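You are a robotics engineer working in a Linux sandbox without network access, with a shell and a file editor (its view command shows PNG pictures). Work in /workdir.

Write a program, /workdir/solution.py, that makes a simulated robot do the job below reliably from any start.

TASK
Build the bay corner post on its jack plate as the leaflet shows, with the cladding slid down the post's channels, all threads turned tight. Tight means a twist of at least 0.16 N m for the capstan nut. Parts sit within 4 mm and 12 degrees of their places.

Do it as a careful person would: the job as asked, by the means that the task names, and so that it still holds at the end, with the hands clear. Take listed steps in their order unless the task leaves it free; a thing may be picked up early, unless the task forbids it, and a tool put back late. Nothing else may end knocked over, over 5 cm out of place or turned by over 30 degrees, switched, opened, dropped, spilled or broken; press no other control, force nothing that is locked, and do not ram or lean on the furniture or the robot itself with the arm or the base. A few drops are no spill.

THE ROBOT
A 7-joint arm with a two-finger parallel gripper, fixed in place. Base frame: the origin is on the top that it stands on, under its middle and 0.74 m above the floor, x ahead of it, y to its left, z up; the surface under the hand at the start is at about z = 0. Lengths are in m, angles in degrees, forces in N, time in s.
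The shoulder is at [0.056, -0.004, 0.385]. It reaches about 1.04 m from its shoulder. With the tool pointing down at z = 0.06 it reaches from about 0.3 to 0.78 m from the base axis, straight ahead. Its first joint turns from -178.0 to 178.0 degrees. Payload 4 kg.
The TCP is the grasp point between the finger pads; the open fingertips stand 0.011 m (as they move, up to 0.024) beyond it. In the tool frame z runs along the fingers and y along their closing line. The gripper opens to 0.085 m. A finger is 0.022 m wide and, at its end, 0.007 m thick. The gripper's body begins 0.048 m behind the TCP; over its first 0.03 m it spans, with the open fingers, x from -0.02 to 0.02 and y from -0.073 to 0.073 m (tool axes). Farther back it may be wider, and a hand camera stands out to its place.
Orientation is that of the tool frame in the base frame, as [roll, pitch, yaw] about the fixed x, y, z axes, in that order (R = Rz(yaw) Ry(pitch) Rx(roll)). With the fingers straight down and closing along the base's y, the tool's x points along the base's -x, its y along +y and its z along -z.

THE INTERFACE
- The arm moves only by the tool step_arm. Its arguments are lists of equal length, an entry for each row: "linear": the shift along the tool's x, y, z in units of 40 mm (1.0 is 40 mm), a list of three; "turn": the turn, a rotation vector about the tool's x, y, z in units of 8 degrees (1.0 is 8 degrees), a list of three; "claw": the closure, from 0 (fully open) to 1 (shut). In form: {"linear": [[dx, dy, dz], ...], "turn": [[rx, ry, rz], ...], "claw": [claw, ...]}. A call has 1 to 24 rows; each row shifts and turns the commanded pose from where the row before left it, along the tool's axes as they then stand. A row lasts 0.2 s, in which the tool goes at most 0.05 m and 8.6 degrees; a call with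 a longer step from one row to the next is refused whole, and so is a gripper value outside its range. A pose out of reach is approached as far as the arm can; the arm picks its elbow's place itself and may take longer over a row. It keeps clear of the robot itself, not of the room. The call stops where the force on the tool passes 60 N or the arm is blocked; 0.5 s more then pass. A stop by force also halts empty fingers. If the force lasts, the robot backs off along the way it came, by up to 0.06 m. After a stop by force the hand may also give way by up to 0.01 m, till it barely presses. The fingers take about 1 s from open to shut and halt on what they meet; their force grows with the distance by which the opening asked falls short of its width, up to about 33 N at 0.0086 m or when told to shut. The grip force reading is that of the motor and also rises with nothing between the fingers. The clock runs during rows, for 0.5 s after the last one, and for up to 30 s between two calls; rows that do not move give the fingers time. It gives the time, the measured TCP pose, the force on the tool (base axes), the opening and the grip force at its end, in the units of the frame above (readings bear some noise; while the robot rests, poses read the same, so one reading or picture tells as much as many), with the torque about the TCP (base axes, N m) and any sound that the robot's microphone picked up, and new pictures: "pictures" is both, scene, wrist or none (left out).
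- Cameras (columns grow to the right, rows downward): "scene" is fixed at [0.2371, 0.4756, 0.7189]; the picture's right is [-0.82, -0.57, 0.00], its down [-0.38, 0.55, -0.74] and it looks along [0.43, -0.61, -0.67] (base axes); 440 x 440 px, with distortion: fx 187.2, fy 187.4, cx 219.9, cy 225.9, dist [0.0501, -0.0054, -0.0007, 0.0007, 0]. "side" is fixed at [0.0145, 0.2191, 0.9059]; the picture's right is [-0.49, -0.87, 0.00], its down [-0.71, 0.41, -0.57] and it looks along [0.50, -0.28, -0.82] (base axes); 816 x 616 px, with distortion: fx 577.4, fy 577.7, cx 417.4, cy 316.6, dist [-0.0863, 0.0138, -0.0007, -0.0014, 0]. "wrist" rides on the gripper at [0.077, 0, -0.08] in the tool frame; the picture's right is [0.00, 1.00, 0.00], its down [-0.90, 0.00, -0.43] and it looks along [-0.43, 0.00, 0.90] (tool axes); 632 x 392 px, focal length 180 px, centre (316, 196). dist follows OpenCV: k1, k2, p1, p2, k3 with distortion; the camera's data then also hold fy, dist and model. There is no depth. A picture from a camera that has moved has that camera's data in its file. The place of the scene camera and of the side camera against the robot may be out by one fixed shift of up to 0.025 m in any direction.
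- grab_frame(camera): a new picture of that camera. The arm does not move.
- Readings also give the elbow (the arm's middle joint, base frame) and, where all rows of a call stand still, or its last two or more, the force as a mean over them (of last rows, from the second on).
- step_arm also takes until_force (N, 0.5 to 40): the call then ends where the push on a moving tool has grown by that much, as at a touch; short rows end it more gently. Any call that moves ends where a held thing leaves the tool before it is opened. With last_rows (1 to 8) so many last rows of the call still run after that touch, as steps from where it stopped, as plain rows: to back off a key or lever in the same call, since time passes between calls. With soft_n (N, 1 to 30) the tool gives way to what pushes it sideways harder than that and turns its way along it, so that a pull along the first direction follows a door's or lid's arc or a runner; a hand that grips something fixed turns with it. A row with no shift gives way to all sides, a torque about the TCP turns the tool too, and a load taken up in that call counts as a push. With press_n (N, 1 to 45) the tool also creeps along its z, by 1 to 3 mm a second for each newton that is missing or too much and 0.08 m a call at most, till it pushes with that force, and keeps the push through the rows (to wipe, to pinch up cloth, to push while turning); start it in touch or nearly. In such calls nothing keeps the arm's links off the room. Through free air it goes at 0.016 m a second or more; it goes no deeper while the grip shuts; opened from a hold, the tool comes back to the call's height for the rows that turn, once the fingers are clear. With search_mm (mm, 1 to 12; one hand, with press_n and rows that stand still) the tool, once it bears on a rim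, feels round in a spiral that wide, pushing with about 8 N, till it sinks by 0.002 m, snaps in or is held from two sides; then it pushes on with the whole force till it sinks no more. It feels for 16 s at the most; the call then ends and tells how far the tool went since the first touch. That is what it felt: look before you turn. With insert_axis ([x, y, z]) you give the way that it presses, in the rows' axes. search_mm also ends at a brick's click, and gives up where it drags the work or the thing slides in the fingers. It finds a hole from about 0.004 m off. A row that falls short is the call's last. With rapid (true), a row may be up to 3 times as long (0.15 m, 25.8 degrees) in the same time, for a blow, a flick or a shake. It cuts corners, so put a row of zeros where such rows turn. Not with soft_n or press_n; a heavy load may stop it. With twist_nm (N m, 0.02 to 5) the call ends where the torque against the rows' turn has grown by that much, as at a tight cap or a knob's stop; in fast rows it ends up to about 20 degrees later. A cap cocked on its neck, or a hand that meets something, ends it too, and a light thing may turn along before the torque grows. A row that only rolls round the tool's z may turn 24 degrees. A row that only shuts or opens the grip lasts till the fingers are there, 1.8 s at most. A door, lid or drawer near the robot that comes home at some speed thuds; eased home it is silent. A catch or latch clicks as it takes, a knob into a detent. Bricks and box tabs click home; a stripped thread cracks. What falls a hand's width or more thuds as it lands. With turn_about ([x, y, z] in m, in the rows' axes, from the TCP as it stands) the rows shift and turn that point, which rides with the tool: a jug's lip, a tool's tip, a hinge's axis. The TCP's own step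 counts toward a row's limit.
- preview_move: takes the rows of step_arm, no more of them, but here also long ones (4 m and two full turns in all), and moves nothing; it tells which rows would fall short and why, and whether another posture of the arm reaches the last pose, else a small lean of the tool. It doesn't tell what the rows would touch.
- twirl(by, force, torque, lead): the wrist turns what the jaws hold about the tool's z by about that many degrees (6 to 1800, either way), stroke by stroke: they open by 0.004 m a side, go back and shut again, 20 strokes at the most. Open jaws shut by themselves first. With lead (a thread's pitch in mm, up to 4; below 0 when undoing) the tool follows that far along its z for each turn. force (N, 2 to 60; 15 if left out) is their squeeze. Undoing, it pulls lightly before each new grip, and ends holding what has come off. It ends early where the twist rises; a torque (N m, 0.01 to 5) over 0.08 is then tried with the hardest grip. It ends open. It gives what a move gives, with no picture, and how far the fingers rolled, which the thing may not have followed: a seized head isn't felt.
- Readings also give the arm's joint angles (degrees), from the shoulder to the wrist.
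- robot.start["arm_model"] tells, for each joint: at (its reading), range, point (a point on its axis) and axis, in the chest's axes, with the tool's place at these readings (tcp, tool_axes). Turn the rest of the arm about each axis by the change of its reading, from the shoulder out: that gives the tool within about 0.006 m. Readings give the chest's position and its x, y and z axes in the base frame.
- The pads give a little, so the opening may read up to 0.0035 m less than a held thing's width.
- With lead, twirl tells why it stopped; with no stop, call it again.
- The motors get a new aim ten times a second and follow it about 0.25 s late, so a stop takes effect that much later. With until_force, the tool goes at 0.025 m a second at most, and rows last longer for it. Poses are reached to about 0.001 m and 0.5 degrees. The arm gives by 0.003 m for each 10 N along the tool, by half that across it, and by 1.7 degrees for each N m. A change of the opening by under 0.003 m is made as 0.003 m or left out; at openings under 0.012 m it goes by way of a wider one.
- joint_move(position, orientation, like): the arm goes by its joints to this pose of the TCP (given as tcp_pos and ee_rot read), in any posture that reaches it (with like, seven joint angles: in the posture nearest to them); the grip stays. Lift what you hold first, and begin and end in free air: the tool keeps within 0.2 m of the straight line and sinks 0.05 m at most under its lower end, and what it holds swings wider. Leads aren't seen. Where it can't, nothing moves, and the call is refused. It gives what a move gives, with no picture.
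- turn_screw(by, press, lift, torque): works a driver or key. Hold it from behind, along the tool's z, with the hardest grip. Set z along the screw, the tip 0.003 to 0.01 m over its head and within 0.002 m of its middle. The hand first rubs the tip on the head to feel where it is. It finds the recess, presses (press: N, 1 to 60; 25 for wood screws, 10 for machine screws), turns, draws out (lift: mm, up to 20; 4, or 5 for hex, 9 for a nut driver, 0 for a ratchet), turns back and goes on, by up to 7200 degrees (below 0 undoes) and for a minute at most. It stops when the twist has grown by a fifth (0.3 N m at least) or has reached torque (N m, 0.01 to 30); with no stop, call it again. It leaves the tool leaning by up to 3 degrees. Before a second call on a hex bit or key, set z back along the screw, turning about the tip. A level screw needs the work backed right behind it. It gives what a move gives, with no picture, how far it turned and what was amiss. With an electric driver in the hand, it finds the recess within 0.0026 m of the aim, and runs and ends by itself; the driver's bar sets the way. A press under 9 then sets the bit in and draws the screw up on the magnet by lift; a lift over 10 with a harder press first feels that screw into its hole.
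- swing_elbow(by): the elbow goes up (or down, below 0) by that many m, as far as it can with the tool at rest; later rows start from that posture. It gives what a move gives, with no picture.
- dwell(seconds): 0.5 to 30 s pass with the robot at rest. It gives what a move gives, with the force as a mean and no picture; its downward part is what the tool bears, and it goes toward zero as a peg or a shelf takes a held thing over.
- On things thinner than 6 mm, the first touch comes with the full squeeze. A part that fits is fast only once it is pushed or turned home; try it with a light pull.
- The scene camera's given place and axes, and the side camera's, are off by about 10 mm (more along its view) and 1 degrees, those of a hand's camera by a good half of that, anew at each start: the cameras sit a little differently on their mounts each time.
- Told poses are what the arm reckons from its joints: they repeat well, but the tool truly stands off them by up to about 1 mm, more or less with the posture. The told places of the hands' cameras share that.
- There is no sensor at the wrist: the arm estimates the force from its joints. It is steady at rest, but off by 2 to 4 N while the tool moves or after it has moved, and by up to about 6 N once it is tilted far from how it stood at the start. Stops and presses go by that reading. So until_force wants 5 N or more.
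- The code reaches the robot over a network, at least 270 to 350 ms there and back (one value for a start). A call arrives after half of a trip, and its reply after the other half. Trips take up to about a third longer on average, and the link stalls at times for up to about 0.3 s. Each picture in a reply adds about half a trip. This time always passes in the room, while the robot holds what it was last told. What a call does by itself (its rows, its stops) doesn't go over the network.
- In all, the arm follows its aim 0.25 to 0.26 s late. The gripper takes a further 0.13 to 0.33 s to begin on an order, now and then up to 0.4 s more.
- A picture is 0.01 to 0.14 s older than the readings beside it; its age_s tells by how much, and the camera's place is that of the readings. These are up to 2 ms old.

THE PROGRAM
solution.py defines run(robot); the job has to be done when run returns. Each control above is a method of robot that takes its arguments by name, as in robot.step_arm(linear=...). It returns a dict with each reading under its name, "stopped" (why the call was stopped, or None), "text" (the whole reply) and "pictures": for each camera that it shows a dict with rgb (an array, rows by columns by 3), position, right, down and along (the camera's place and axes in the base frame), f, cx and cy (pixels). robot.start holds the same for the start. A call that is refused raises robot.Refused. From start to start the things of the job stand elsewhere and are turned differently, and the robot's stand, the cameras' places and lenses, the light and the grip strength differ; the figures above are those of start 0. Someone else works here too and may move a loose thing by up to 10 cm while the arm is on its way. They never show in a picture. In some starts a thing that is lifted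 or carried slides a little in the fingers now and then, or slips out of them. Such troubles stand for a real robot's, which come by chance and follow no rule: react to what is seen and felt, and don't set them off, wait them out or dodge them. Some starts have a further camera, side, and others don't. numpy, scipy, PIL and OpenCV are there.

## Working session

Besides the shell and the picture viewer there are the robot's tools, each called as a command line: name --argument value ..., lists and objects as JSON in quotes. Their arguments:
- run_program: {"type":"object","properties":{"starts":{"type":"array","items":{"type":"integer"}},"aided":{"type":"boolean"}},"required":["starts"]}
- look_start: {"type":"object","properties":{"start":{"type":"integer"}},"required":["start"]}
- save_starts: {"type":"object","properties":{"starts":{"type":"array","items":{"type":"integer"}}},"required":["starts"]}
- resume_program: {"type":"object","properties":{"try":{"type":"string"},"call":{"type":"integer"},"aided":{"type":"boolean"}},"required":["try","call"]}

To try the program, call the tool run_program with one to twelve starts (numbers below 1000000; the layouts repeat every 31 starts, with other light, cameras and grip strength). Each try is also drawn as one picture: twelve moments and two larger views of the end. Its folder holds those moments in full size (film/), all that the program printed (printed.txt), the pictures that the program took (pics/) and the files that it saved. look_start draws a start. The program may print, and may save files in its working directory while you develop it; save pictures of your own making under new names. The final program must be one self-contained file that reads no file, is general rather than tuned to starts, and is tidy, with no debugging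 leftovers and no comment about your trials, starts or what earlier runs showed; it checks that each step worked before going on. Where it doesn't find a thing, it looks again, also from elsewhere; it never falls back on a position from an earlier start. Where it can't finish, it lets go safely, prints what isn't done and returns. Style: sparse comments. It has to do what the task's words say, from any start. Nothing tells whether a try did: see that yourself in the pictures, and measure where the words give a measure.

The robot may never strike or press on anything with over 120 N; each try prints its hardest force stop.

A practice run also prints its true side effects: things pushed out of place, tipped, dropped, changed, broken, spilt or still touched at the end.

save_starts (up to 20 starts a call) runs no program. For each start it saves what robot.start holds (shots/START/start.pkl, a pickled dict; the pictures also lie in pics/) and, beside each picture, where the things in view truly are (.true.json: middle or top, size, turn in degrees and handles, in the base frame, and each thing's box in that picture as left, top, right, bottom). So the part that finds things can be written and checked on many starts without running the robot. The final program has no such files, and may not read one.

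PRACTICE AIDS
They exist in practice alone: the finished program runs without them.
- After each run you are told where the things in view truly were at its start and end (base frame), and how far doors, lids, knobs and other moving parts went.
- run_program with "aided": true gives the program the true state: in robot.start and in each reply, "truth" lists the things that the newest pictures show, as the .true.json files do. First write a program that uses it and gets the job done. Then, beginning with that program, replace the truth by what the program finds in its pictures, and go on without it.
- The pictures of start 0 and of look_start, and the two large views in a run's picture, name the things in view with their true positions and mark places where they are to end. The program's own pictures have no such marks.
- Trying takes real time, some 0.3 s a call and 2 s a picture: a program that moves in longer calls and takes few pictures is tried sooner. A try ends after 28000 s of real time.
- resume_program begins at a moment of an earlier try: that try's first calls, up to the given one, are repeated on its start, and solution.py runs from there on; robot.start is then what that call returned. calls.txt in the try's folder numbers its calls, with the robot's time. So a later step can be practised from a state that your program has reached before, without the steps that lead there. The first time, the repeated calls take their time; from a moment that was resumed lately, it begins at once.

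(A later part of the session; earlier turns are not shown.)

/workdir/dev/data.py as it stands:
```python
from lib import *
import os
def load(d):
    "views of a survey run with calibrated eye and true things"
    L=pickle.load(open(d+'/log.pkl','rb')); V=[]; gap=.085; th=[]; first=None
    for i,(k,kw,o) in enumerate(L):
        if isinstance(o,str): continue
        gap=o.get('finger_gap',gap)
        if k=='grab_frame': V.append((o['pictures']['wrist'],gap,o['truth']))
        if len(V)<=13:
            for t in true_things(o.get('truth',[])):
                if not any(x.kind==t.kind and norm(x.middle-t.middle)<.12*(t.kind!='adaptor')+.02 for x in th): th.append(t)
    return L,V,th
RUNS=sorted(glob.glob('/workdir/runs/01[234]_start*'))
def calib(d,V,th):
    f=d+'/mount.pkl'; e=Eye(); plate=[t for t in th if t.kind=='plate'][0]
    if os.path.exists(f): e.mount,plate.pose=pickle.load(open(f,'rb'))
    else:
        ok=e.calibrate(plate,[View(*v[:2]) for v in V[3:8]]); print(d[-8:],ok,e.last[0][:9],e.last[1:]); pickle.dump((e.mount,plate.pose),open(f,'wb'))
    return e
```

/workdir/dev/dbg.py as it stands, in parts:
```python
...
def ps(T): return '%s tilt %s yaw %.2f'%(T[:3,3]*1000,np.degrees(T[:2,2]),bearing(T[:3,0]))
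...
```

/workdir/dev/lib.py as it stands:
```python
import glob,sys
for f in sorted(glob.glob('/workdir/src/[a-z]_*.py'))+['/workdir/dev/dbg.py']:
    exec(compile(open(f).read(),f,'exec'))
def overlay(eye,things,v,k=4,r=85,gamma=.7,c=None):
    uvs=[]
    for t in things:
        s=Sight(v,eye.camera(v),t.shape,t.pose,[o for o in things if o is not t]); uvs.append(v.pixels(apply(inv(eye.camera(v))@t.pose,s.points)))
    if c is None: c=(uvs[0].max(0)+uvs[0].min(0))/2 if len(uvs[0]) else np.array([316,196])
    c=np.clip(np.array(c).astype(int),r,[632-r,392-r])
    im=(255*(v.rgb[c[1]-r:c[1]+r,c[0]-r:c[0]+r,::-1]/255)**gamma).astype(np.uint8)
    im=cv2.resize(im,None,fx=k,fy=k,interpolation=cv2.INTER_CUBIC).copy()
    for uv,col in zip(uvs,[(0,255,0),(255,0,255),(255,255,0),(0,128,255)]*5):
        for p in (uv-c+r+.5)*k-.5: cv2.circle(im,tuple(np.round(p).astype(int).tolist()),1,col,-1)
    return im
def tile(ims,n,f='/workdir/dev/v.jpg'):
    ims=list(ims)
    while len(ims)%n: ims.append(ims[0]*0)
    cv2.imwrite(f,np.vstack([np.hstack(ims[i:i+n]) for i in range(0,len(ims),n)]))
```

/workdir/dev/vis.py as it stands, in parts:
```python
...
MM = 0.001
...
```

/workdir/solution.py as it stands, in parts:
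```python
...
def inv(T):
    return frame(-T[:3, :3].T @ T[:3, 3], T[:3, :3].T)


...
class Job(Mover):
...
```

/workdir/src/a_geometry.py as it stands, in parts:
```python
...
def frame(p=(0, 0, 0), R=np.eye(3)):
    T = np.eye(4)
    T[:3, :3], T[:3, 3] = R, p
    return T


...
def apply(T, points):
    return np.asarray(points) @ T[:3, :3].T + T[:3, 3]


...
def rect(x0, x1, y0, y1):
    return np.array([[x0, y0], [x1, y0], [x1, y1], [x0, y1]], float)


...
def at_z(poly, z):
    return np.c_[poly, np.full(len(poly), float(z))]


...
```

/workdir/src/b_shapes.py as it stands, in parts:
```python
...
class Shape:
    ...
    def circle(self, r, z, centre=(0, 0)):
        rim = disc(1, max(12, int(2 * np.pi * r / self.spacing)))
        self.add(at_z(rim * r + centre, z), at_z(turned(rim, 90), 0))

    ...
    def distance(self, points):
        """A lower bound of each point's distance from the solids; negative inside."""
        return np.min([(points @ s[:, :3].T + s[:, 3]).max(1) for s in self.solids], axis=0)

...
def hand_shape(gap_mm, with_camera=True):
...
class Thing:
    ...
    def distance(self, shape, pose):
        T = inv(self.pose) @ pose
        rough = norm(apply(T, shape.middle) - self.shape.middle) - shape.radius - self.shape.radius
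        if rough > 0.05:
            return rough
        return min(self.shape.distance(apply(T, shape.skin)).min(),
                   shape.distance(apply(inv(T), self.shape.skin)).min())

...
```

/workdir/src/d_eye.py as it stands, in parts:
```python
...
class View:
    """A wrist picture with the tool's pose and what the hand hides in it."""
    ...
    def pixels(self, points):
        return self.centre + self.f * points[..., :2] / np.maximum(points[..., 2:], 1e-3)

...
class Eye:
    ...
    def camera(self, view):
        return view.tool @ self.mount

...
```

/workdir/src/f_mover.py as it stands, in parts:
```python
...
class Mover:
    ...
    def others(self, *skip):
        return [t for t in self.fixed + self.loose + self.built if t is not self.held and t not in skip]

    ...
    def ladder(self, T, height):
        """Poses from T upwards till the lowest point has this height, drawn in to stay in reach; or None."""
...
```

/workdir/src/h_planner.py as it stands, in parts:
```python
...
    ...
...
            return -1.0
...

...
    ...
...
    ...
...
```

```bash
        self.arm.open_to(0.085)
        self.rise()
        views = self.find_plate()
        self.find_leaflet(views)
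        self.overhead = self.OVERHEAD
        views += self.calibrate()
        self.find_leaflet(views)
        views += self.scan(0.02)
        self.seek_all(sorted(parts, key=lambda p: list(COLOURS).index(p.kind)), views)

    def find_plate(self):
        for azimuth in (15, -35, 60, -80):
            centre = polar(0.44, azimuth)
            views = (self.look_at(centre, azimuth - 90, 0.52) + self.look_at(centre, azimuth, 0.52)
                     + self.look_at(polar(0.74, azimuth), azimuth, 0.58, leans=(40, 50)))
            found = ranked(pair for view in views for pair in
                           Chart(self.eye, [view], frame(centre), 0.42, 0.46).propose("plate", next(rests("plate")), 1))
            if found and found[0][0] > 0.35:
                self.plate = Thing("plate", found[0][1])
                self.fixed.append(self.plate)
                return views
        raise Trouble("the jack plate was not found")

    def find_leaflet(self, views):
        """The leaflet stands behind the plate, and so tells which way round the post is built."""
        shape, centre = SHAPES["leaflet"], self.plate.pose[:3, 3]
        for turn in (90, -90, 180, None):
            found = []
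            for side in range(0, 360, 90):
                bench = spun(self.plate.pose, side)
                chart = Chart(self.eye, views, bench @ frame([0, 0.33, 0]), 0.42, 0.2, 0.005)
                pose = next(chart.propose("leaflet", next(rests("leaflet")), 1, yaws=range(-20, 21, 2)))[1]
                fits = ranked(self.eye.search(shape, [pose], [view], 0.04, 0.004)[::-1] for view in views)
                found.append((np.mean([score for score, _ in fits[:(len(fits) + 1) // 2]]), bench, fits[0][1]))
            best, second = ranked(found)[:2]
            if best[0] > max(0.55, second[0] + 0.1):
                self.bench = self.plate.pose = best[1]
                pose = self.eye.fit(shape, best[2], views, [8, 8, 0.5, 0.1, 0.1, 2], reaches=(5, 3, 2, 1.5))[0]
                self.fixed[2:] = [Thing("leaflet", pose)]
                return
            if turn is not None:
                views += self.look_at(centre, bearing(centre) + turn, 0.55)
        raise Trouble("the leaflet was not found")

    def calibrate(self):
        centre, views = self.plate.pose[:3, 3], []
        for shift in (0, 30, -30):
            for turn, aside in ((-140, 25), (-70, -25), (0, 0), (70, 25), (140, -25)):
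                views += self.look_at(centre, bearing(centre) + turn + shift, 0.26, aside)
            if self.eye.calibrate(self.plate, views):
                return views
        raise Trouble("the camera could not be calibrated")

    def scan(self, y, across=0):
        views = []
        for x in np.linspace(-0.38, 0.38, 5):
            point = apply(self.bench, [x, y, 0])
            heading = bearing(self.bench[:3, 0]) + across
            views += self.look_at(point, bearing(point) + wrap(heading - bearing(point), 180), 0.42)
        return views

    def look_round(self, point, distance):
        point = point * [1, 1, 0] + UP * 0.03
        return [view for turn, aside in ((-60, 20), (0, 0), (60, -20), (120, 20))
                for view in self.look_at(point, bearing(point) + turn, distance, aside)]

    def candidates(self, kind, chart, lying, count):
        others = self.others()
        return ranked(judge(self.eye, kind, pose, chart.views, others)
                      for rest in rests(kind, lying) for _, pose in chart.propose(kind, rest, count, others))

    def inspect(self, kind, point):
        """The best match for a part about this point, however it lies, from close views."""
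        views, others = self.look_round(point, 0.24), self.others()
        if not views:
            return 0.0, None
        chart = Chart(self.eye, views, frame(point * [1, 1, 0]), 0.11, 0.11)
        found = self.candidates(kind, chart, True, 2)
        if found[0][0] < 0.65:
            guesses = [pose for _, pose in found[:4]] + [pose for rest in rests(kind, True) for lift in (0.008, 0.02)
                                                          for _, pose in chart.propose(kind, raised(rest, lift), 1)]
            for guess in guesses:
                merit, pose = judge(self.eye, kind, guess, views, others, ASKEW, (6, 4, 3, 2, 1.5, 1.2, 1.2))
                if min(t.distance(SHAPES[kind], pose) for t in others) > -0.004:
                    found.append((merit - 0.04, pose))
        return ranked(found)[0]

    def seek(self, part, chart, lying):
        """Looks for a part on the chart, and makes sure of doubtful finds from close by."""
        tried = []
        for merit, pose in self.candidates(part.kind, chart, lying, 3 if lying else 6):
            point = apply(pose, part.shape.middle)
            if merit < self.FAINT or len(tried) == 2:
                break
            if lying or merit < self.SURE:
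                if any(norm(point - p) < 0.05 for p in tried):
                    continue
                tried.append(point)
                merit, pose = self.inspect(part.kind, point)
            if merit > self.LIKELY:
                part.pose = pose
                self.loose.append(part)
                return True
        return False

    def seek_all(self, parts, views):
        for y, across, lying in ((None, 0, False), (0.14, 90, False), (-0.2, 0, True), (0.05, 90, True)):
            if y is not None:
                views = views + self.scan(y, across)
            chart = Chart(self.eye, views, self.bench @ frame([0, -0.02, 0]), 0.64, 0.42)
            parts = [part for part in parts if not self.seek(part, chart, lying)]
            if not parts:
                return
        raise Trouble("not found: " + ", ".join(part.kind for part in parts))

    def confirm(self, part, views, span=0.006):
        """Updates a part's place from the views; False if it isn't there."""
        others, turns = self.others(part), (0, -4, 4) if PERIOD[part.kind] else (0,)
        views = best_views(self.eye, part, views, others)
        poses = [swung(part.pose, part.middle, UP * turn) for turn in turns]
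        pose = self.eye.search(part.shape, poses, views, span, 0.001, others)[0]
        merit, pose = judge(self.eye, part.kind, pose, views, others)
        if merit > 0.3:
            part.pose = pose
        return merit > 0.3

    def in_plain_sight(self, part, view):
        camera = self.eye.camera(view)
        points = apply(part.pose, part.shape.core)
        clear = sample(view.clear(self.eye.mount), view.pixels(apply(inv(camera), points))[None])[0] > 0.9
        for other in self.others(part) + [self.held] * bool(self.held):
            clear &= ~other.hides(points, camera[:3, 3])
        return clear.mean() > 0.95 and norm(camera[:3, 3] - part.middle) < 0.36

    def strays(self, views, *skip):
        """The loose parts that these views should show, but don't."""
        seen = [(p, [v for v in views if self.in_plain_sight(p, v)]) for p in self.loose if p not in (self.held, *skip)]
        return [part for part, showing in seen if showing and not self.confirm(part, showing)]

    def refind(self, part):
        """Finds a part that was moved or has fallen, and any others that went with it."""
        self.arm.open_to(self.arm.gap + 0.01 if self.arm.gap > 0.01 else 0.06)
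        self.rise()
        self.arm.open_to(0.085)
        point = part.middle
        self.loose.remove(part)
        views = self.look_round(point, 0.33)
        missing = [part] + self.strays(views)
        self.loose = [p for p in self.loose if p not in missing]
        chart = Chart(self.eye, views, frame(point * [1, 1, 0]), 0.27, 0.27)
        missing = [p for p in missing if not (views and self.seek(p, chart, True))]
        if missing:
            self.seek_all(missing, views + self.scan(0.02))
E
cat > src/h_planner.py <<'E'


# ---------------------------------------------------------------- choosing grasps

Grasp = namedtuple("Grasp", "pose width lean seats")

# In mm: the height of the grasp, how far up the pads it lies, and the lowest place for the fingertips.
GRIP_HEIGHTS = {"nut": (9, 6, 3), "washer": (4.5, 3, 1.5), "foot": (15, 8, 7), "head": (32, 7, 25),
                "post": (95, 16, 0), "cover": (97, 14, 0), "adaptor": (97, 14, 0)}
# x, y, heading, width, and how far the pads may reach past (x, y) along the heading.
PINCHES = {"nut": [(0, 0, h, 44, 99) for h in range(0, 180, 15)],
           "washer": [(0, 0, h, 36, 99) for h in range(0, 180, 15)],
           "head": [(0, 0, h, 33.6, 99) for h in range(0, 180, 15)],
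           "foot": [(0, 0, 0, 33, 99), (0, 0, 90, 33, 99)],
           "post": [(0, 0, 0, 54, 99), (0, 0, 90, 54, 99), (0, 0, 45, 56.5, 99), (0, 0, 135, 56.5, 99)],
           "cover": [(27.5, 5.25, 180, 64.5, 13.5), (5.25, 27.5, 270, 64.5, 13.5),
                     (32.5, -20, 90, 10, 9.5), (-20, 32.5, 0, 10, 9.5)],
           "adaptor": [(37, 0, 180, 54, 8), (35.25, 20, 270, 15.5, 9.5), (35.25, -20, 90, 15.5, 9.5)]}
# In mm: the height at which a part meets what it goes onto, and that at which it comes to rest.
SEAT_HEIGHTS = {"nut": (59, 26), "washer": (59, 32), "foot": (59, 40), "post": (70, 45), "cover": (155, 45),
                "adaptor": (155, 45), "head": (155, 137)}


def pad_outline(width):
    reach = finger_reach(width)
    return np.array([[x, 0, reach - d] for d in np.arange(0, 0.04, 0.002) for x in (-0.011, 0.011)])


def pinch_pose(kind, pinch, lean, deeper):
    """The tool's pose in a part's frame."""
    x, y, heading, width, bound = pinch
    height, depth, floor = GRIP_HEIGHTS[kind]
    spot, outline = np.array([x, y, height - deeper]) * MM, pad_outline(width * MM)
    corner = -0.009 * np.clip(lean / 45, -1, 1) if floor else 0
    T = hand_pose([0, 0, 0], heading, lean)
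    T = shifted(T, spot - apply(T, [corner, 0, outline[0, 2] - depth * MM]))
    T = raised(T, max(0, floor * MM - apply(T, outline)[:, 2].min()))
    pad = apply(T, outline)
    past = (pad[pad[:, 2] < 0.112] - spot) @ polar(1, heading)
    return shifted(T, -polar(max(0, past.max() - bound * MM), heading))


@lru_cache(None)
def grasps(kind):
    """All grasps of a part; those marked with seats will also do for putting it in place."""
    part, tall, found = Thing(kind, frame()), kind in LYING, []
    leans = range(-70, 71, 10) if tall else range(-50, 51, 10)
    for pinch, lean, deeper, turn in itertools.product(PINCHES[kind], leans, (0, 22), (0, 180)):
        T, width = spun(pinch_pose(kind, pinch, lean, deeper), turn), pinch[3]
        if deeper and not (tall and abs(lean) >= 30):
            continue
        if min(part.distance(hand_shape(round(width) + gap), T) for gap in (3, 16)) > 0.0005:
            seats = (abs(lean) <= (0 if kind == "nut" else 30) and not deeper and width > 20
                     and not (turn and PERIOD[kind] == 360) and not (kind == "post" and pinch[2] % 90))
            found.append(Grasp(T, width * MM, abs(lean) - deeper / 2, seats))
    return found


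def either_end(part):
    """A profile's pose, and for one that lies also the same with its ends exchanged."""
    if tilt(part.pose) < 45:
        return [part.pose]
    return [part.pose, part.pose @ swung(frame(), [0, 0, 0.055], polar(180, 45 if part.kind == "cover" else 0))]


class Planner(Surveyor):
    def base(self, part):
        kind = {"nut": "plate", "washer": "plate", "foot": "plate", "post": "foot"}.get(part.kind, "post")
        return next(t for t in self.fixed + self.built if t.kind == kind)

    def seat(self, part, turn):
        """Where a part comes to rest, at this turn against the bench."""
        base, yaw = self.base(part).pose, bearing(self.bench[:3, 0])
        yaw += wrap(bearing(base[:3, 0]) - yaw, 90) + turn
        return frame([*base[:2, 3], SEAT_HEIGHTS[part.kind][1] * MM], rot_z(yaw))

    def turns(self, part):
        if part.kind == "adaptor":
            taken = [bearing((inv(self.bench) @ t.pose)[:3, 0]) for t in self.built if t.kind == "adaptor"]
            return [turn for turn in (0, 90) if all(abs(turn - other) > 45 for other in taken)]
        return [180] if part.kind == "cover" else range(0, 360, PERIOD[part.kind] or 30)

    def strain(self, T):
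        """How awkward a pose is for the arm; infinite out of reach."""
        q = self.kin.solve(T)
        return np.inf if q is None else abs(q[6]) / 180 + abs(q[2]) / 20 + max(0, 35 - q[3]) / 10

    def way_in(self, T, gap, part, skip=()):
        """The least room on the way down to T; negative if the hand would brush the part itself."""
        poses = self.ladder(T, self.overhead + 0.005)
        if poses is None or (part and min(part.distance(hand_shape(round(gap / MM)), P) for P in poses) < 0):
            return -1.0
        return min(self.room(P, gap, [part, *skip], self.kin.solve(P) if P is T else None) for P in poses)

    def reaches(self, part, seating):
        """The grasps that the arm can reach, easiest first: cost, the part's pose and the grasp."""
        found = []
        for pose, grasp in itertools.product(either_end(part), grasps(part.kind)):
            T = pose @ grasp.pose
            if T[2, 2] > -0.3 or abs(T[2, 1]) > 0.45 or (seating and not grasp.seats):
                continue
            upward = UP - T[2, 1] * T[:3, 1]
            lack = max(0, 0.0015 - apply(T, pad_outline(grasp.width))[:, 2].min() + abs(T[2, 1]) * grasp.width / 2)
            T = shifted(T, upward / upward[2] * lack)
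            cost = (grasp.lean + 180 - tilt(T)) / 16 + self.strain(T)
            clear = apply(T, hand_shape(round(grasp.width / MM) + 16).corners)[:, 2].min() > 0.0005
            if np.isfinite(cost) and clear and lack < 0.018:
                found.append((cost, pose, grasp._replace(pose=inv(pose) @ T)))
        return sorted(found, key=lambda option: option[0])

    def best_pick(self, part, seating, play, onward):
        """The cheapest free grasp for which onward(grasp) gives a cost and a goal."""
        best, skip = (np.inf, None), self.built if part.pose[2, 3] > 0.025 else ()
        for cost, pose, grasp in self.reaches(part, seating):
            if cost > best[0]:
                break
            room = self.way_in(pose @ grasp.pose, grasp.width + play, part, skip)
            if room > play / 4:
                extra, goal = onward(grasp)
                cost += extra + max(0, 0.015 - room) * 200
                if cost < best[0]:
                    best = (cost, (pose, grasp, play, goal))
        return best[1]

    def best_seat(self, part, grasp):
        gap = grasp.width + 0.01
        for cost, turn in sorted((self.strain(self.seat(part, t) @ grasp.pose), t) for t in self.turns(part)):
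            T = self.seat(part, turn) @ grasp.pose
            if (np.isfinite(cost) and self.way_in(T, gap, None, self.built + [part, self.plate]) > 0.005
                    and all(t.distance(hand_shape(round(gap / MM)), T) > 0 for t in self.built)
                    and self.ladder(T, 0.25 if part.kind in LYING else 0.15)):
                return cost, turn
        return np.inf, None

    def free_spots(self, part):
        """Places on the bench within easy reach and with room around them, best first."""
        spots = np.array([polar(r, a, 0.003) for r in (0.38, 0.45, 0.52, 0.59) for a in range(-70, 71, 7)])
        x, y, _ = apply(inv(self.bench), spots).T
        room = np.min([t.shape.distance(apply(inv(t.pose), spots)) for t in self.others(part)], axis=0)
        worth = np.minimum(room, 0.12) - 0.03 * norm(spots - part.middle) - 0.1 * np.abs(norm(spots) - 0.48)
        good = (room > 0.06) & (np.abs(x) < 0.5) & (y > -0.26) & (y < 0.12) & (np.hypot(x, y) > 0.17)
        return [spots[i] * [1, 1, 0] for i in np.argsort(-worth) if good[i]][:4]

    def best_stand(self, part, grasp):
        """Where to stand a part so that it can be taken again for seating."""
        again = [g for g in grasps(part.kind) if g.seats and g.lean == 0][:4]
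        for spot in self.free_spots(part):
            poses = [frame(spot, rot_z(yaw)) @ frame(-part.shape.middle * [1, 1, 0]) for yaw in range(0, 360, 20)]
            costs = [self.strain(P @ grasp.pose) + min(self.strain(P @ g.pose) for g in again) for P in poses]
            for i in np.argsort(costs)[:6]:
                T = poses[i] @ grasp.pose
                if (np.isfinite(costs[i]) and self.way_in(T, grasp.width + 0.016, None, [part]) > 0.012
                        and apply(T, hand_shape(round(grasp.width / MM) + 16).corners)[:, 2].min() > 0.0005):
                    return costs[i], poses[i]
        return np.inf, None

    def plan_seating(self, part):
        return self.best_pick(part, True, 0.016, lambda grasp: self.best_seat(part, grasp))

    def plan_shifting(self, part):
        return (self.best_pick(part, False, 0.016, lambda grasp: self.best_stand(part, grasp))
                or self.best_pick(part, False, 0.008, lambda grasp: self.best_stand(part, grasp)))

    def in_the_way(self, part):
        """Loose parts on the plate, or where the hand sweeps as it turns the nut."""
        seat, hand = self.seat(part, 0), hand_shape(70)
        sweep = [(part.shape, seat)]
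        if part.kind == "nut":
            sweep += [(hand, raised(spun(seat, a), -0.012) @ pinch_pose("nut", PINCHES["nut"][0], 0, 0))
                      for a in range(0, 360, 15)]
        return [t for t in self.loose if t is not part and min(t.distance(*body) for body in sweep) < 0.005]
E
cat > src/i_job.py <<'E'


# ---------------------------------------------------------------- the job

ORDER = ("nut", "washer", "foot", "post", "cover", "adaptor", "adaptor", "head")


class Job(Planner):
    def pick(self, part, pose, grasp, play):
        arm, part.pose = self.arm, pose
        arm.open_to(grasp.width + play)
        self.travel(self.ladder(part.pose @ grasp.pose, self.overhead + 0.005)[-1])
        for height in (part.corners[:, 2].max() + 0.012, 0):
            view = self.picture()
            if not self.confirm(part, [view], 0.012):
                raise Lost(part, "has moved")
            for stray in self.strays([view], part):
                if norm(stray.middle - part.middle) < 0.25:
                    raise Lost(stray, "has moved")
            way = [P for P in self.ladder(part.pose @ grasp.pose, self.lowest(arm.aim)) or () if self.lowest(P) > height]
            self.go(*way[::-1] if height else ())
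        if not self.lower(part.pose @ grasp.pose, 10, 0.01):
            raise Lost(part, "is not free to be gripped")
        if not self.confirm(part, [self.picture()]):
            raise Lost(part, "has moved")
        arm.settle(part.pose @ grasp.pose)
        arm.open_to(0)
        if abs(arm.gap + 0.001 - grasp.width) > 0.004:
            raise Lost(part, "is not between the fingers")
        self.held, self.grip, self.width = part, inv(arm.pose) @ part.pose, grasp.width

    def check_grip(self, view):
        """Measures how the held part sits in the fingers, where it may have slid or swung."""
        part, tool, others = self.held, self.arm.pose, self.others()
        pads, pose = apply(tool, [0, 0, 0.008]), tool @ self.grip
        best = (0.0, pose)
        for span, swings in ((0.003, (0,)), (0.012, range(-24, 25, 3))):
            poses = [swung(pose, pads, tool[:3, 1] * swing) for swing in swings]
            guess = self.eye.search(part.shape, poses, [view], span, 0.001, others, (tool[:3, 0], tool[:3, 2]))[0]
            fit = self.eye.fit(part.shape, guess, [view], [2, 2, 1.5, 1.5, 1.5, 1.5], others, pivot=pads)
            best = ranked([best, fit[::-1]])[0]
            if best[0] > 0.55:
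                break
        if best[0] > 0.3:
            part.pose, self.grip = best[1], inv(tool) @ best[1]

    def release(self):
        self.arm.open_to(self.width + 0.01)
        self.held = None

    def stand(self, part, pose):
        """Stands the held part on the bench."""
        self.travel(raised(pose, self.overhead + 0.005) @ inv(self.grip))
        self.check_grip(self.picture())
        self.go(*(self.ladder(raised(pose, 0.015) @ inv(self.grip), self.lowest(self.arm.aim)) or [])[::-1])
        self.check_grip(self.picture())
        self.go(raised(pose, 0.008) @ inv(self.grip))
        self.lower(raised(pose, -0.002) @ inv(self.grip), 6, 0.002)
        part.pose = pose
        self.release()
        self.rise()

    def align(self, part, turn, offset):
        """Brings the held part just over its seat, judging both from the same pictures."""
        arm, base = self.arm, self.base(part)
        mouth, rest = np.array(SEAT_HEIGHTS[part.kind]) * MM

        def aim(height):
            return raised(self.seat(part, turn) @ frame(offset), mouth + height - rest) @ inv(self.grip)

        if apart(arm.aim, aim(0))[0] > 0.13 or self.lowest(arm.aim) < mouth:
            self.travel(aim(0.025))
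        for height in (0.012, 0.004):
            view = self.picture()
            self.check_grip(view)
            others = self.others(base) + [part]
            guess = self.eye.search(base.shape, [base.pose], [view], 0.002, 0.0005, others)[0]
            pose, quality = self.eye.fit(base.shape, guess, [view], [1.5, 1.5, 0.3, 0.05, 0.05, 1.5], others)
            if quality > 0.35:
                base.pose = pose
            self.go(aim(height))
            arm.settle(aim(height), self.grip[:3, 3])

    def insert(self, part, turn):
        """Lowers the held part onto its seat; False if it won't go."""
        arm = self.arm
        mouth, rest = np.array(SEAT_HEIGHTS[part.kind]) * MM
        outward = np.array({"cover": [1, 1, 0], "adaptor": [1, 0, 0]}.get(part.kind, [0, 0, 0]))
        self.travel(raised(self.seat(part, turn), mouth + 0.025 - rest) @ inv(self.grip))
        for x, y in ((0, 0), (0.8, 0), (-0.8, 0), (0, 1), (0, -1)):
            self.align(part, turn, (0.6 * outward + [x, y, 0]) * MM)
            for force in (8, 12, 16, 20):
                self.lower(raised(arm.aim, rest - 0.003 - (arm.aim @ self.grip)[2, 3]), force, 0.005)
                self.check_grip(self.picture())
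                if part.pose[2, 3] < rest + 0.002:
                    return True
                if force > 8 and part.pose[2, 3] > mouth - 0.008:
                    break
            self.go(raised(arm.aim, mouth + 0.015 - part.pose[2, 3]), step=0.015)
        return False

    def screw(self, nut):
        """Runs the nut down the stud till it is tight."""
        arm, top = self.arm, self.arm.pose[2, 3]
        for _ in range(10):
            arm.read(self.robot.twirl(by=720, force=20, torque=0.3, lead=2.0))
            if "torque asked for" in (arm.stopped or ""):
                nut.pose = raised(nut.pose, arm.pose[2, 3] - top)
                return
        raise Trouble("the nut does not come tight")

    def is_seated(self, part, turn):
        """Looks at the part that was just let go, and notes its place."""
        seat, others = self.seat(part, turn), self.others(part)
        if part.kind == "nut":
            seat[2, 3] = 0.014
        self.go(raised(self.arm.aim, 0.04))
        views = [self.picture()]
        self.rise()
        for heading in (90, -90, None):
            guess = self.eye.search(part.shape, [part.pose, seat], views, 0.003, 0.001, others)[0]
            pose, quality = self.eye.fit(part.shape, guess, views, [2, 2, 2, 0.5, 0.5, 2], others)
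            shift, spin = apart(pose, seat)
            if quality > 0.3:
                part.pose = pose
                if shift < 0.003 and (spin < 8 or not PERIOD[part.kind]):
                    return True
            if heading is not None:
                views += self.look_at(part.middle, bearing(part.middle) + heading, 0.2, 20)
        if quality <= 0.3:
            raise Lost(part, "is not on its seat")
        return False

    def shift(self, parts):
        """Stands the first of these parts that can be moved in a better place."""
        for part in parts:
            plan = self.plan_shifting(part)
            if plan:
                self.pick(part, *plan[:3])
                return self.stand(part, plan[3])
        raise Trouble(f"the {parts[0].kind} cannot be gripped")

    def put_back(self):
        part = self.held
        pose = self.best_stand(part, Grasp(inv(self.grip), self.width, 0, False))[1]
        self.stand(part, self.came_from if pose is None else pose)

    def attempt(self, part):
        """Seats the part, or else does what makes that possible. True once it is seated."""
        blockers = self.in_the_way(part)
        plan = None if blockers else self.plan_seating(part)
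        if not plan:
            near = sorted((t for t in self.loose if norm(t.middle - part.middle) < 0.16),
                          key=lambda t: norm(t.middle - part.middle))
            self.shift(blockers or near)
            return False
        self.pick(part, *plan[:3])
        self.came_from = part.pose
        if not self.insert(part, plan[3]):
            self.put_back()
            return False
        self.release()
        if part.kind == "nut":
            self.screw(part)
        return self.is_seated(part, plan[3])

    def install(self, part):
        for _ in range(12):
            try:
                if self.attempt(part):
                    self.loose.remove(part)
                    self.built.append(part)
                    return
            except Lost as lost:
                print(f"{lost}; looking for it")
                self.refind(lost.part)
        raise Trouble(f"the {part.kind} would not go into place")

    def withdraw(self):
        if self.held:
            self.put_back()
        self.arm.open_to(self.arm.gap + 0.01)
        self.go(*(self.ladder(self.arm.aim, 0.24) or [])[1:])


def run(robot):
    job, parts = Job(robot), [Thing(kind) for kind in ORDER]
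    try:
        job.survey(parts)
        for part in parts:
            job.install(part)
        print("The post is built.")
    except (Trouble, robot.Refused) as trouble:
        print(f"Stopped: {trouble}. Not fitted:", ", ".join(p.kind for p in parts if p not in job.built))
    try:
        job.withdraw()
    except (Trouble, robot.Refused) as trouble:
        print(f"Could not withdraw: {trouble}")
E
rm -f src/h_job.py; sed -i 's/^import itertools$/import itertools\nfrom collections import namedtuple/' src/a_geometry.py; ls src
cd dev; cat > t22.py <<'E'
from lib import *
lay=pickle.load(open('lay.pkl','rb'))
class R:
    start=pickle.load(open('/workdir/shots/0/start.pkl','rb'))
t0=time.time()
for k in PINCHES: g=grasps(k); print(k,len(g),sum(x.seats for x in g),end=' | ')
print(time.time()-t0)
for s in sorted(lay)[int(sys.argv[1])::2]:
    j=Job(R); th=[Thing(*x) for x in lay[s]]; j.overhead=.14
    P=[t for t in th if t.kind=='plate']
    if not P: continue
    j.plate=P[0]; j.bench=P[0].pose; j.fixed+=[P[0]]+([t for t in th if t.kind=='leaflet'] or [Thing('leaflet',j.bench@frame([0,.225,0]))])
    j.loose=[t for t in th if t.kind in ORDER]; out=[]; t0=time.time()
    for p in sorted(j.loose,key=lambda t:ORDER.index(t.kind)):
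        b=j.in_the_way(p); plan=j.plan_seating(p); o=p.kind[:3]+('!blocked' if b else '')
        if not plan:
            pl=j.plan_shifting(p)
            if pl: o+=' SHIFT(l%d w%d)'%(pl[1].lean,pl[1].width*1000); p.pose=pl[3]; plan=j.plan_seating(p)
        o+=' %d'%plan[1].lean if plan else ' NONE'
        p.pose=j.seat(p,plan[3] if plan else j.turns(p)[0])
        if p.kind=='nut': p.pose[2,3]=.014
        j.loose.remove(p); j.built.append(p); out.append(o)
    print(s,', '.join(out),'%.0fs'%(time.time()-t0),flush=True)
E
(python3 t22.py 0 > a.txt 2>&1 & python3 t22.py 1 > b.txt 2>&1; wait); cat a.txt b.txt
```

```text
a_geometry.py
b_shapes.py
c_arm.py
d_eye.py
e_finder.py
f_mover.py
g_survey.py
h_planner.py
i_job.py
nut 264 24 | washer 264 168 | head 264 168 | foot 44 28 | post 152 28 | cover 116 14 | adaptor 96 7 | 1.724151611328125
0 nut 0, was 0, foo 0, pos 0, cov 10, ada 0, ada 20, hea 0 1s
2 nut SHIFT(l30 w44) 0, was 0, foo 0, pos 0, cov 0, ada 0, ada 0, hea 0 1s
4 nut 0, was 0, foo 0, pos 10, cov 0, ada 0, ada 0, hea 10 1s
6 nut 0, was 0, foo 30, pos 0, cov SHIFT(l19 w10) 0, ada 0, ada 0, hea 0 1s
8 nut 0, was 0, foo 0, pos 0, cov 10, ada 0, ada 0, hea 10 2s
10 nut!blocked 0, was 0, foo 0, pos 0, cov 0, ada 0, ada 0, hea 10 2s
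12 nut 0, was 0, foo 0, pos 0, cov NONE, ada 0, ada 20, hea 0 3s
16 nut 0, was 0, foo 0, pos 0, cov 0, ada 0, ada 0, hea 10 2s
18 nut SHIFT(l30 w44) 0, was 0, foo 0, pos 0, cov 0, ada 0, ada 0, hea 0 1s
20 nut 0, was 0, foo 10, pos 0, cov 0, ada 0, ada 0, hea 0 1s
22 nut 0, was 0, foo 0, pos 0, cov 10, ada 0, ada 0, hea 10 0s
24 nut 0, was 0, foo 0, pos 0, cov 0, ada 0, ada 0, hea 0 1s
26 nut 0, was 0, foo 0, pos 0, cov 0, ada 0, ada 0, hea 20 0s
30 nut 0, was 0, foo 0, pos 0, cov SHIFT(l0 w10) 0, ada 0, ada 0, hea 10 1s
nut 264 24 | washer 264 168 | head 264 168 | foot 44 28 | post 152 28 | cover 116 14 | adaptor 96 7 | 1.7350049018859863
1 nut 0, was 0, foo 0, pos 0, cov 20, ada 0, ada 20, hea 0 1s
3 nut SHIFT(l30 w44) 0, was 10, foo 0, pos 0, cov 0, ada 0, ada 0, hea 0 3s
5 nut SHIFT(l10 w44) 0, was 0, foo 0, pos 0, cov 0, ada 0, ada 0, hea 0 3s
7 nut 0, was 0, foo 0, pos 20, cov 0, ada 0, ada 0, hea 0 0s
19 nut SHIFT(l40 w44) 0, was 0, foo SHIFT(l50 w33) 0, pos 0, cov 0, ada 0, ada 0, hea 0 2s
23 nut 0, was 20, foo 0, pos 0, cov 0, ada 0, ada 20, hea 0 6s
25 nut 0, was 0, foo 0, pos 10, cov 0, ada 0, ada 0, hea 0 2s
27 nut SHIFT(l10 w44) 0, was 0, foo 0, pos 10, cov 10, ada 0, ada 0, hea 20 1s
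```

```bash
cd /workdir/dev; cat > t23.py <<'E'
from lib import *
lay=pickle.load(open('lay.pkl','rb'))
class R:
    start=pickle.load(open('/workdir/shots/0/start.pkl','rb'))
def mk(s):
    j=Job(R); th=[Thing(*x) for x in lay[s]]; j.overhead=.14
    P=[t for t in th if t.kind=='plate']
    j.plate=P[0]; j.bench=P[0].pose; j.fixed+=[P[0]]+([t for t in th if t.kind=='leaflet'] or [Thing('leaflet',j.bench@frame([0,.225,0]))])
    j.loose=[t for t in th if t.kind in ORDER]
    return j
if __name__=='__main__':
  j=mk(12)
  for t in j.loose+j.fixed: print(t.kind,ps(t.pose),'|',ps(inv(j.bench)@t.pose))
  j.loose=[t for t in j.loose if t.kind in('cover','adaptor','head')]
  p=[t for t in j.loose if t.kind=='cover'][0]
  for c,pose,g in j.reaches(p,False):
    T=pose@g.pose; L=j.ladder(T,.145); hs=hand_shape(round(g.width*1000)+16)
    print('%.1f'%c,g.lean,g.width,'%.3f'%j.way_in(T,g.width+.016,p),L is None,[(t.kind,round(t.distance(hs,T),3)) for t in j.others() if t.distance(hs,T)<.01], j.best_stand(p,g)[0])
  j=mk(10); n=[t for t in j.loose if t.kind=='nut'][0]; print([(t.kind,ps(inv(j.bench)@t.pose)) for t in j.in_the_way(n)])
E
python3 t23.py
```

```text
washer [700.   8.   0.] tilt [0. 0.] yaw 127.00 | [ 300. -202.    0.] tilt [0. 0.] yaw 127.00
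foot [393. 348.   0.] tilt [0. 0.] yaw 48.00 | [ -7. 138.   0.] tilt [0. 0.] yaw 48.00
post [ 57. 320.   0.] tilt [0. 0.] yaw -45.00 | [-343.  110.    0.] tilt [0. 0.] yaw -45.00
adaptor [533.38 181.26   0.  ] tilt [0. 0.] yaw -121.00 | [133.38 -28.74   0.  ] tilt [0. 0.] yaw -121.00
adaptor [739.72 463.22   0.  ] tilt [0. 0.] yaw -176.00 | [339.72 253.22   0.  ] tilt [0. 0.] yaw -176.00
cover [152.58 188.13   0.  ] tilt [0. 0.] yaw -46.00 | [-247.42  -21.87    0.  ] tilt [0. 0.] yaw -46.00
head [719. 265.   0.] tilt [0. 0.] yaw -161.00 | [319.  55.   0.] tilt [0. 0.] yaw -161.00
nut [505. 265.   0.] tilt [0. 0.] yaw -175.00 | [105.  55.   0.] tilt [0. 0.] yaw -175.00
stand [0. 0. 0.] tilt [0. 0.] yaw 0.00 | [-400. -210.    0.] tilt [0. 0.] yaw 0.00
plate [400. 210.   0.] tilt [0. 0.] yaw 0.00 | [0. 0. 0.] tilt [0. 0.] yaw 0.00
leaflet [371.37 440.56   0.  ] tilt [0. 0.] yaw 2.00 | [-28.63 230.56   0.  ] tilt [0. 0.] yaw 2.00
1.3 10.0 0.0645 -0.004 False [('stand', np.float64(-0.004)), ('cover', np.float64(0.007))] 0.31930208788286046
1.4 10.0 0.01 -0.004 False [('stand', np.float64(-0.004)), ('cover', np.float64(0.002))] 0.014592296417643492
2.1 10.0 0.01 -0.004 False [('stand', np.float64(-0.004)), ('cover', np.float64(0.002))] 0.5460541722622446
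2.5 20.0 0.01 -0.011 False [('stand', np.float64(-0.011)), ('cover', np.float64(0.003))] 0.20239056727021998
2.5 20.0 0.0645 -0.003 False [('stand', np.float64(-0.003)), ('cover', np.float64(0.007))] 0.217557718710917
2.6 20.0 0.01 -0.007 False [('stand', np.float64(-0.007)), ('cover', np.float64(0.002))] 0.012012157654084723
2.7 10.0 0.0645 -0.004 False [('stand', np.float64(-0.004)), ('cover', np.float64(0.007))] 0.5952289913474638
3.1 19.0 0.01 -0.015 False [('stand', np.float64(-0.015)), ('cover', np.float64(0.002))] 0.010553861396904363
3.4 20.0 0.01 -0.007 False [('stand', np.float64(-0.007)), ('cover', np.float64(0.002))] 0.31692998433435327
3.8 30.0 0.0645 -0.002 False [('stand', np.float64(-0.002)), ('cover', np.float64(0.006))] 0.15937491989457167
3.8 30.0 0.0645 -0.005 False [('stand', np.float64(-0.005)), ('cover', np.float64(0.007))] 1.4966705652596536e-05
3.8 30.0 0.01 -0.008 False [('stand', np.float64(-0.008)), ('cover', np.float64(0.002))] 0.010840095421957085
4.0 20.0 0.0645 -0.003 False [('stand', np.float64(-0.003)), ('cover', np.float64(0.007))] 0.20274249505630465
4.0 20.0 0.01 -0.011 False [('stand', np.float64(-0.011)), ('cover', np.float64(0.003))] 0.08478618598420504
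4.3 29.0 0.01 -0.017 False [('stand', np.float64(-0.017)), ('cover', np.float64(0.002))] 0.010298049674645567
4.5 19.0 0.01 -0.015 False [('stand', np.float64(-0.015)), ('cover', np.float64(0.002))] 0.179574202268394
4.7 30.0 0.01 -0.008 False [('stand', np.float64(-0.008)), ('cover', np.float64(0.002))] 0.7484817140992568
5.0 40.0 0.0645 -0.002 False [('stand', np.float64(-0.002)), ('cover', np.float64(0.007))] 0.1245430666217578
5.0 40.0 0.01 -0.007 False [('stand', np.float64(-0.007)), ('cover', np.float64(0.002))] 0.010551873323179745
5.2 30.0 0.0645 -0.002 False [('stand', np.float64(-0.002)), ('cover', np.float64(0.006))] 0.25333971305245123
5.2 30.0 0.0645 -0.005 False [('stand', np.float64(-0.005)), ('cover', np.float64(0.007))] 0.3034935611407905
5.6 39.0 0.0645 -0.002 False [('stand', np.float64(-0.001)), ('cover', np.float64(0.007))] 0.09405663392290736
5.6 39.0 0.01 -0.016 False [('stand', np.float64(-0.016)), ('cover', np.float64(0.003))] 0.01091996817891237
5.7 39.0 0.0645 -0.007 False [('stand', np.float64(-0.007)), ('cover', np.float64(0.007))] 0.12710001067439133
5.7 29.0 0.01 -0.017 False [('stand', np.float64(-0.017)), ('cover', np.float64(0.002))] 0.8204843264696879
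6.3 50.0 0.0645 -0.001 False [('stand', np.float64(-0.001)), ('cover', np.float64(0.007))] 0.10273077321585658
6.3 50.0 0.01 -0.009 False [('stand', np.float64(-0.009)), ('cover', np.float64(0.003))] 0.011130847373399425
6.3 50.0 0.0645 -0.005 False [('stand', np.float64(-0.005)), ('cover', np.float64(0.007))] 0.13846986161609978
6.4 40.0 0.01 -0.007 False [('stand', np.float64(-0.007)), ('cover', np.float64(0.002))] 0.7932962015854473
6.4 40.0 0.0645 -0.002 False [('stand', np.float64(-0.002)), ('cover', np.float64(0.007))] 0.2759147064778212
6.5 39.0 0.0645 -0.007 False [('stand', np.float64(-0.007)), ('cover', np.float64(0.007))] 0.3949563608753864
6.8 49.0 0.0645 -0.001 False [('stand', np.float64(-0.001)), ('cover', np.float64(0.007))] 0.08258531604015801
6.8 49.0 0.01 -0.019 False [('stand', np.float64(-0.019)), ('cover', np.float64(0.003))] 0.09923828825828904
6.9 49.0 0.0645 -0.007 False [('stand', np.float64(-0.007)), ('cover', np.float64(0.007))] 0.21771777585602536
6.9 39.0 0.01 -0.016 False [('stand', np.float64(-0.016)), ('cover', np.float64(0.003))] 0.8562982738597165
6.9 39.0 0.0645 -0.003 False [('stand', np.float64(-0.001)), ('cover', np.float64(0.007))] 0.3304257799206071
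7.2 50.0 0.0645 -0.005 False [('stand', np.float64(-0.005)), ('cover', np.float64(0.007))] 0.9793007845625274
7.5 60.0 0.0645 -0.001 False [('stand', np.float64(-0.001)), ('cover', np.float64(0.007))] 0.08886669213806705
7.5 60.0 0.01 -0.012 False [('stand', np.float64(-0.012)), ('cover', np.float64(0.003))] 0.1074461459985157
7.6 60.0 0.0645 -0.003 False [('stand', np.float64(-0.003)), ('cover', np.float64(0.007))] 0.12154743874657131
7.6 50.0 0.01 -0.009 False [('stand', np.float64(-0.009)), ('cover', np.float64(0.003))] 0.8371861358657265
7.6 50.0 0.0645 -0.001 False [('stand', np.float64(-0.001)), ('cover', np.float64(0.007))] 0.3111417264336459
7.7 49.0 0.0645 -0.007 False [('stand', np.float64(-0.007)), ('cover', np.float64(0.007))] 0.4149364616066201
8.1 59.0 0.0645 -0.002 False [('stand', np.float64(-0.002)), ('cover', np.float64(0.007))] 0.07612681635391783
8.1 59.0 0.01 -0.018 False [('stand', np.float64(-0.018)), ('cover', np.float64(0.002))] 0.09225680767652342
8.1 59.0 0.0645 -0.006 False [('stand', np.float64(-0.006)), ('cover', np.float64(0.007))] 0.3973321859425105
8.2 49.0 0.01 -0.019 False [('stand', np.float64(-0.019)), ('cover', np.float64(0.003))] 0.8759275840440435
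8.4 60.0 0.0645 -0.003 False [('stand', np.float64(-0.003)), ('cover', np.float64(0.007))] 0.40367074400533987
8.5 49.0 0.0645 -0.002 False [('stand', np.float64(-0.001)), ('cover', np.float64(0.007))] 0.34353127968381525
8.8 70.0 0.0645 -0.001 False [('stand', np.float64(-0.001)), ('cover', np.float64(0.007))] 0.08033460288710297
8.8 70.0 0.01 -0.014 False [('stand', np.float64(-0.014)), ('cover', np.float64(0.002))] 0.0975603917736534
8.8 70.0 0.0645 -0.004 False [('stand', np.float64(-0.004)), ('cover', np.float64(0.007))] 0.21682317539126916
8.9 60.0 0.01 -0.012 False [('stand', np.float64(-0.012)), ('cover', np.float64(0.003))] 0.8633938318286954
9.0 59.0 0.0645 -0.006 False [('stand', np.float64(-0.006)), ('cover', np.float64(0.007))] 0.4203367498755948
9.2 60.0 0.0645 -0.001 False [('stand', np.float64(-0.001)), ('cover', np.float64(0.007))] 0.911154075667467
9.4 59.0 0.01 -0.018 False [('stand', np.float64(-0.018)), ('cover', np.float64(0.002))] 0.5157398105104491
9.7 70.0 0.0645 -0.004 False [('stand', np.float64(-0.004)), ('cover', np.float64(0.007))] 0.414507281234079
9.7 59.0 0.0645 -0.002 False [('stand', np.float64(-0.002)), ('cover', np.float64(0.007))] 0.4336938332164474
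10.1 70.0 0.01 -0.014 False [('stand', np.float64(-0.014)), ('cover', np.float64(0.002))] 0.5107955949671626
10.4 70.0 0.0645 -0.001 False [('stand', np.float64(-0.001)), ('cover', np.float64(0.007))] 0.9196861649184312
[('adaptor', '[ 42.42 117.21   0.  ] tilt [0. 0.] yaw -65.00')]
```

```bash
cd /workdir/dev; cat > t24.py <<'E'
from data import *
ims=[]
for d,ii in (('013_start12',(0,8,9)),('013_start19',(0,8,9))):
    d='/workdir/runs/'+d
    L,V,th=load(d); e=calib(d,V,th)
    for i in ii:
        v=View(*V[i][:2]); C=inv(e.camera(v))
        im=cv2.resize((255*(V[i][0]['rgb'][...,::-1]/255)**.55).astype(np.uint8),None,fx=2,fy=2,interpolation=cv2.INTER_CUBIC)
        for z,col in ((0,(0,255,0)),(105,(255,0,255))):
            P=at_z(rect(-100,142,-137,232),z)*MM; P=np.concatenate([np.linspace(a,b,25) for a,b in zip(P,np.roll(P,1,0))])
            for p in v.pixels(apply(C,P))*2+.5:
                if abs(p).max()<3000: cv2.circle(im,tuple(np.round(p).astype(int).tolist()),2,col,-1)
        ims.append(im[:,500:])
tile(ims,3)
E
python3 t24.py
```

```text
(no output)
```

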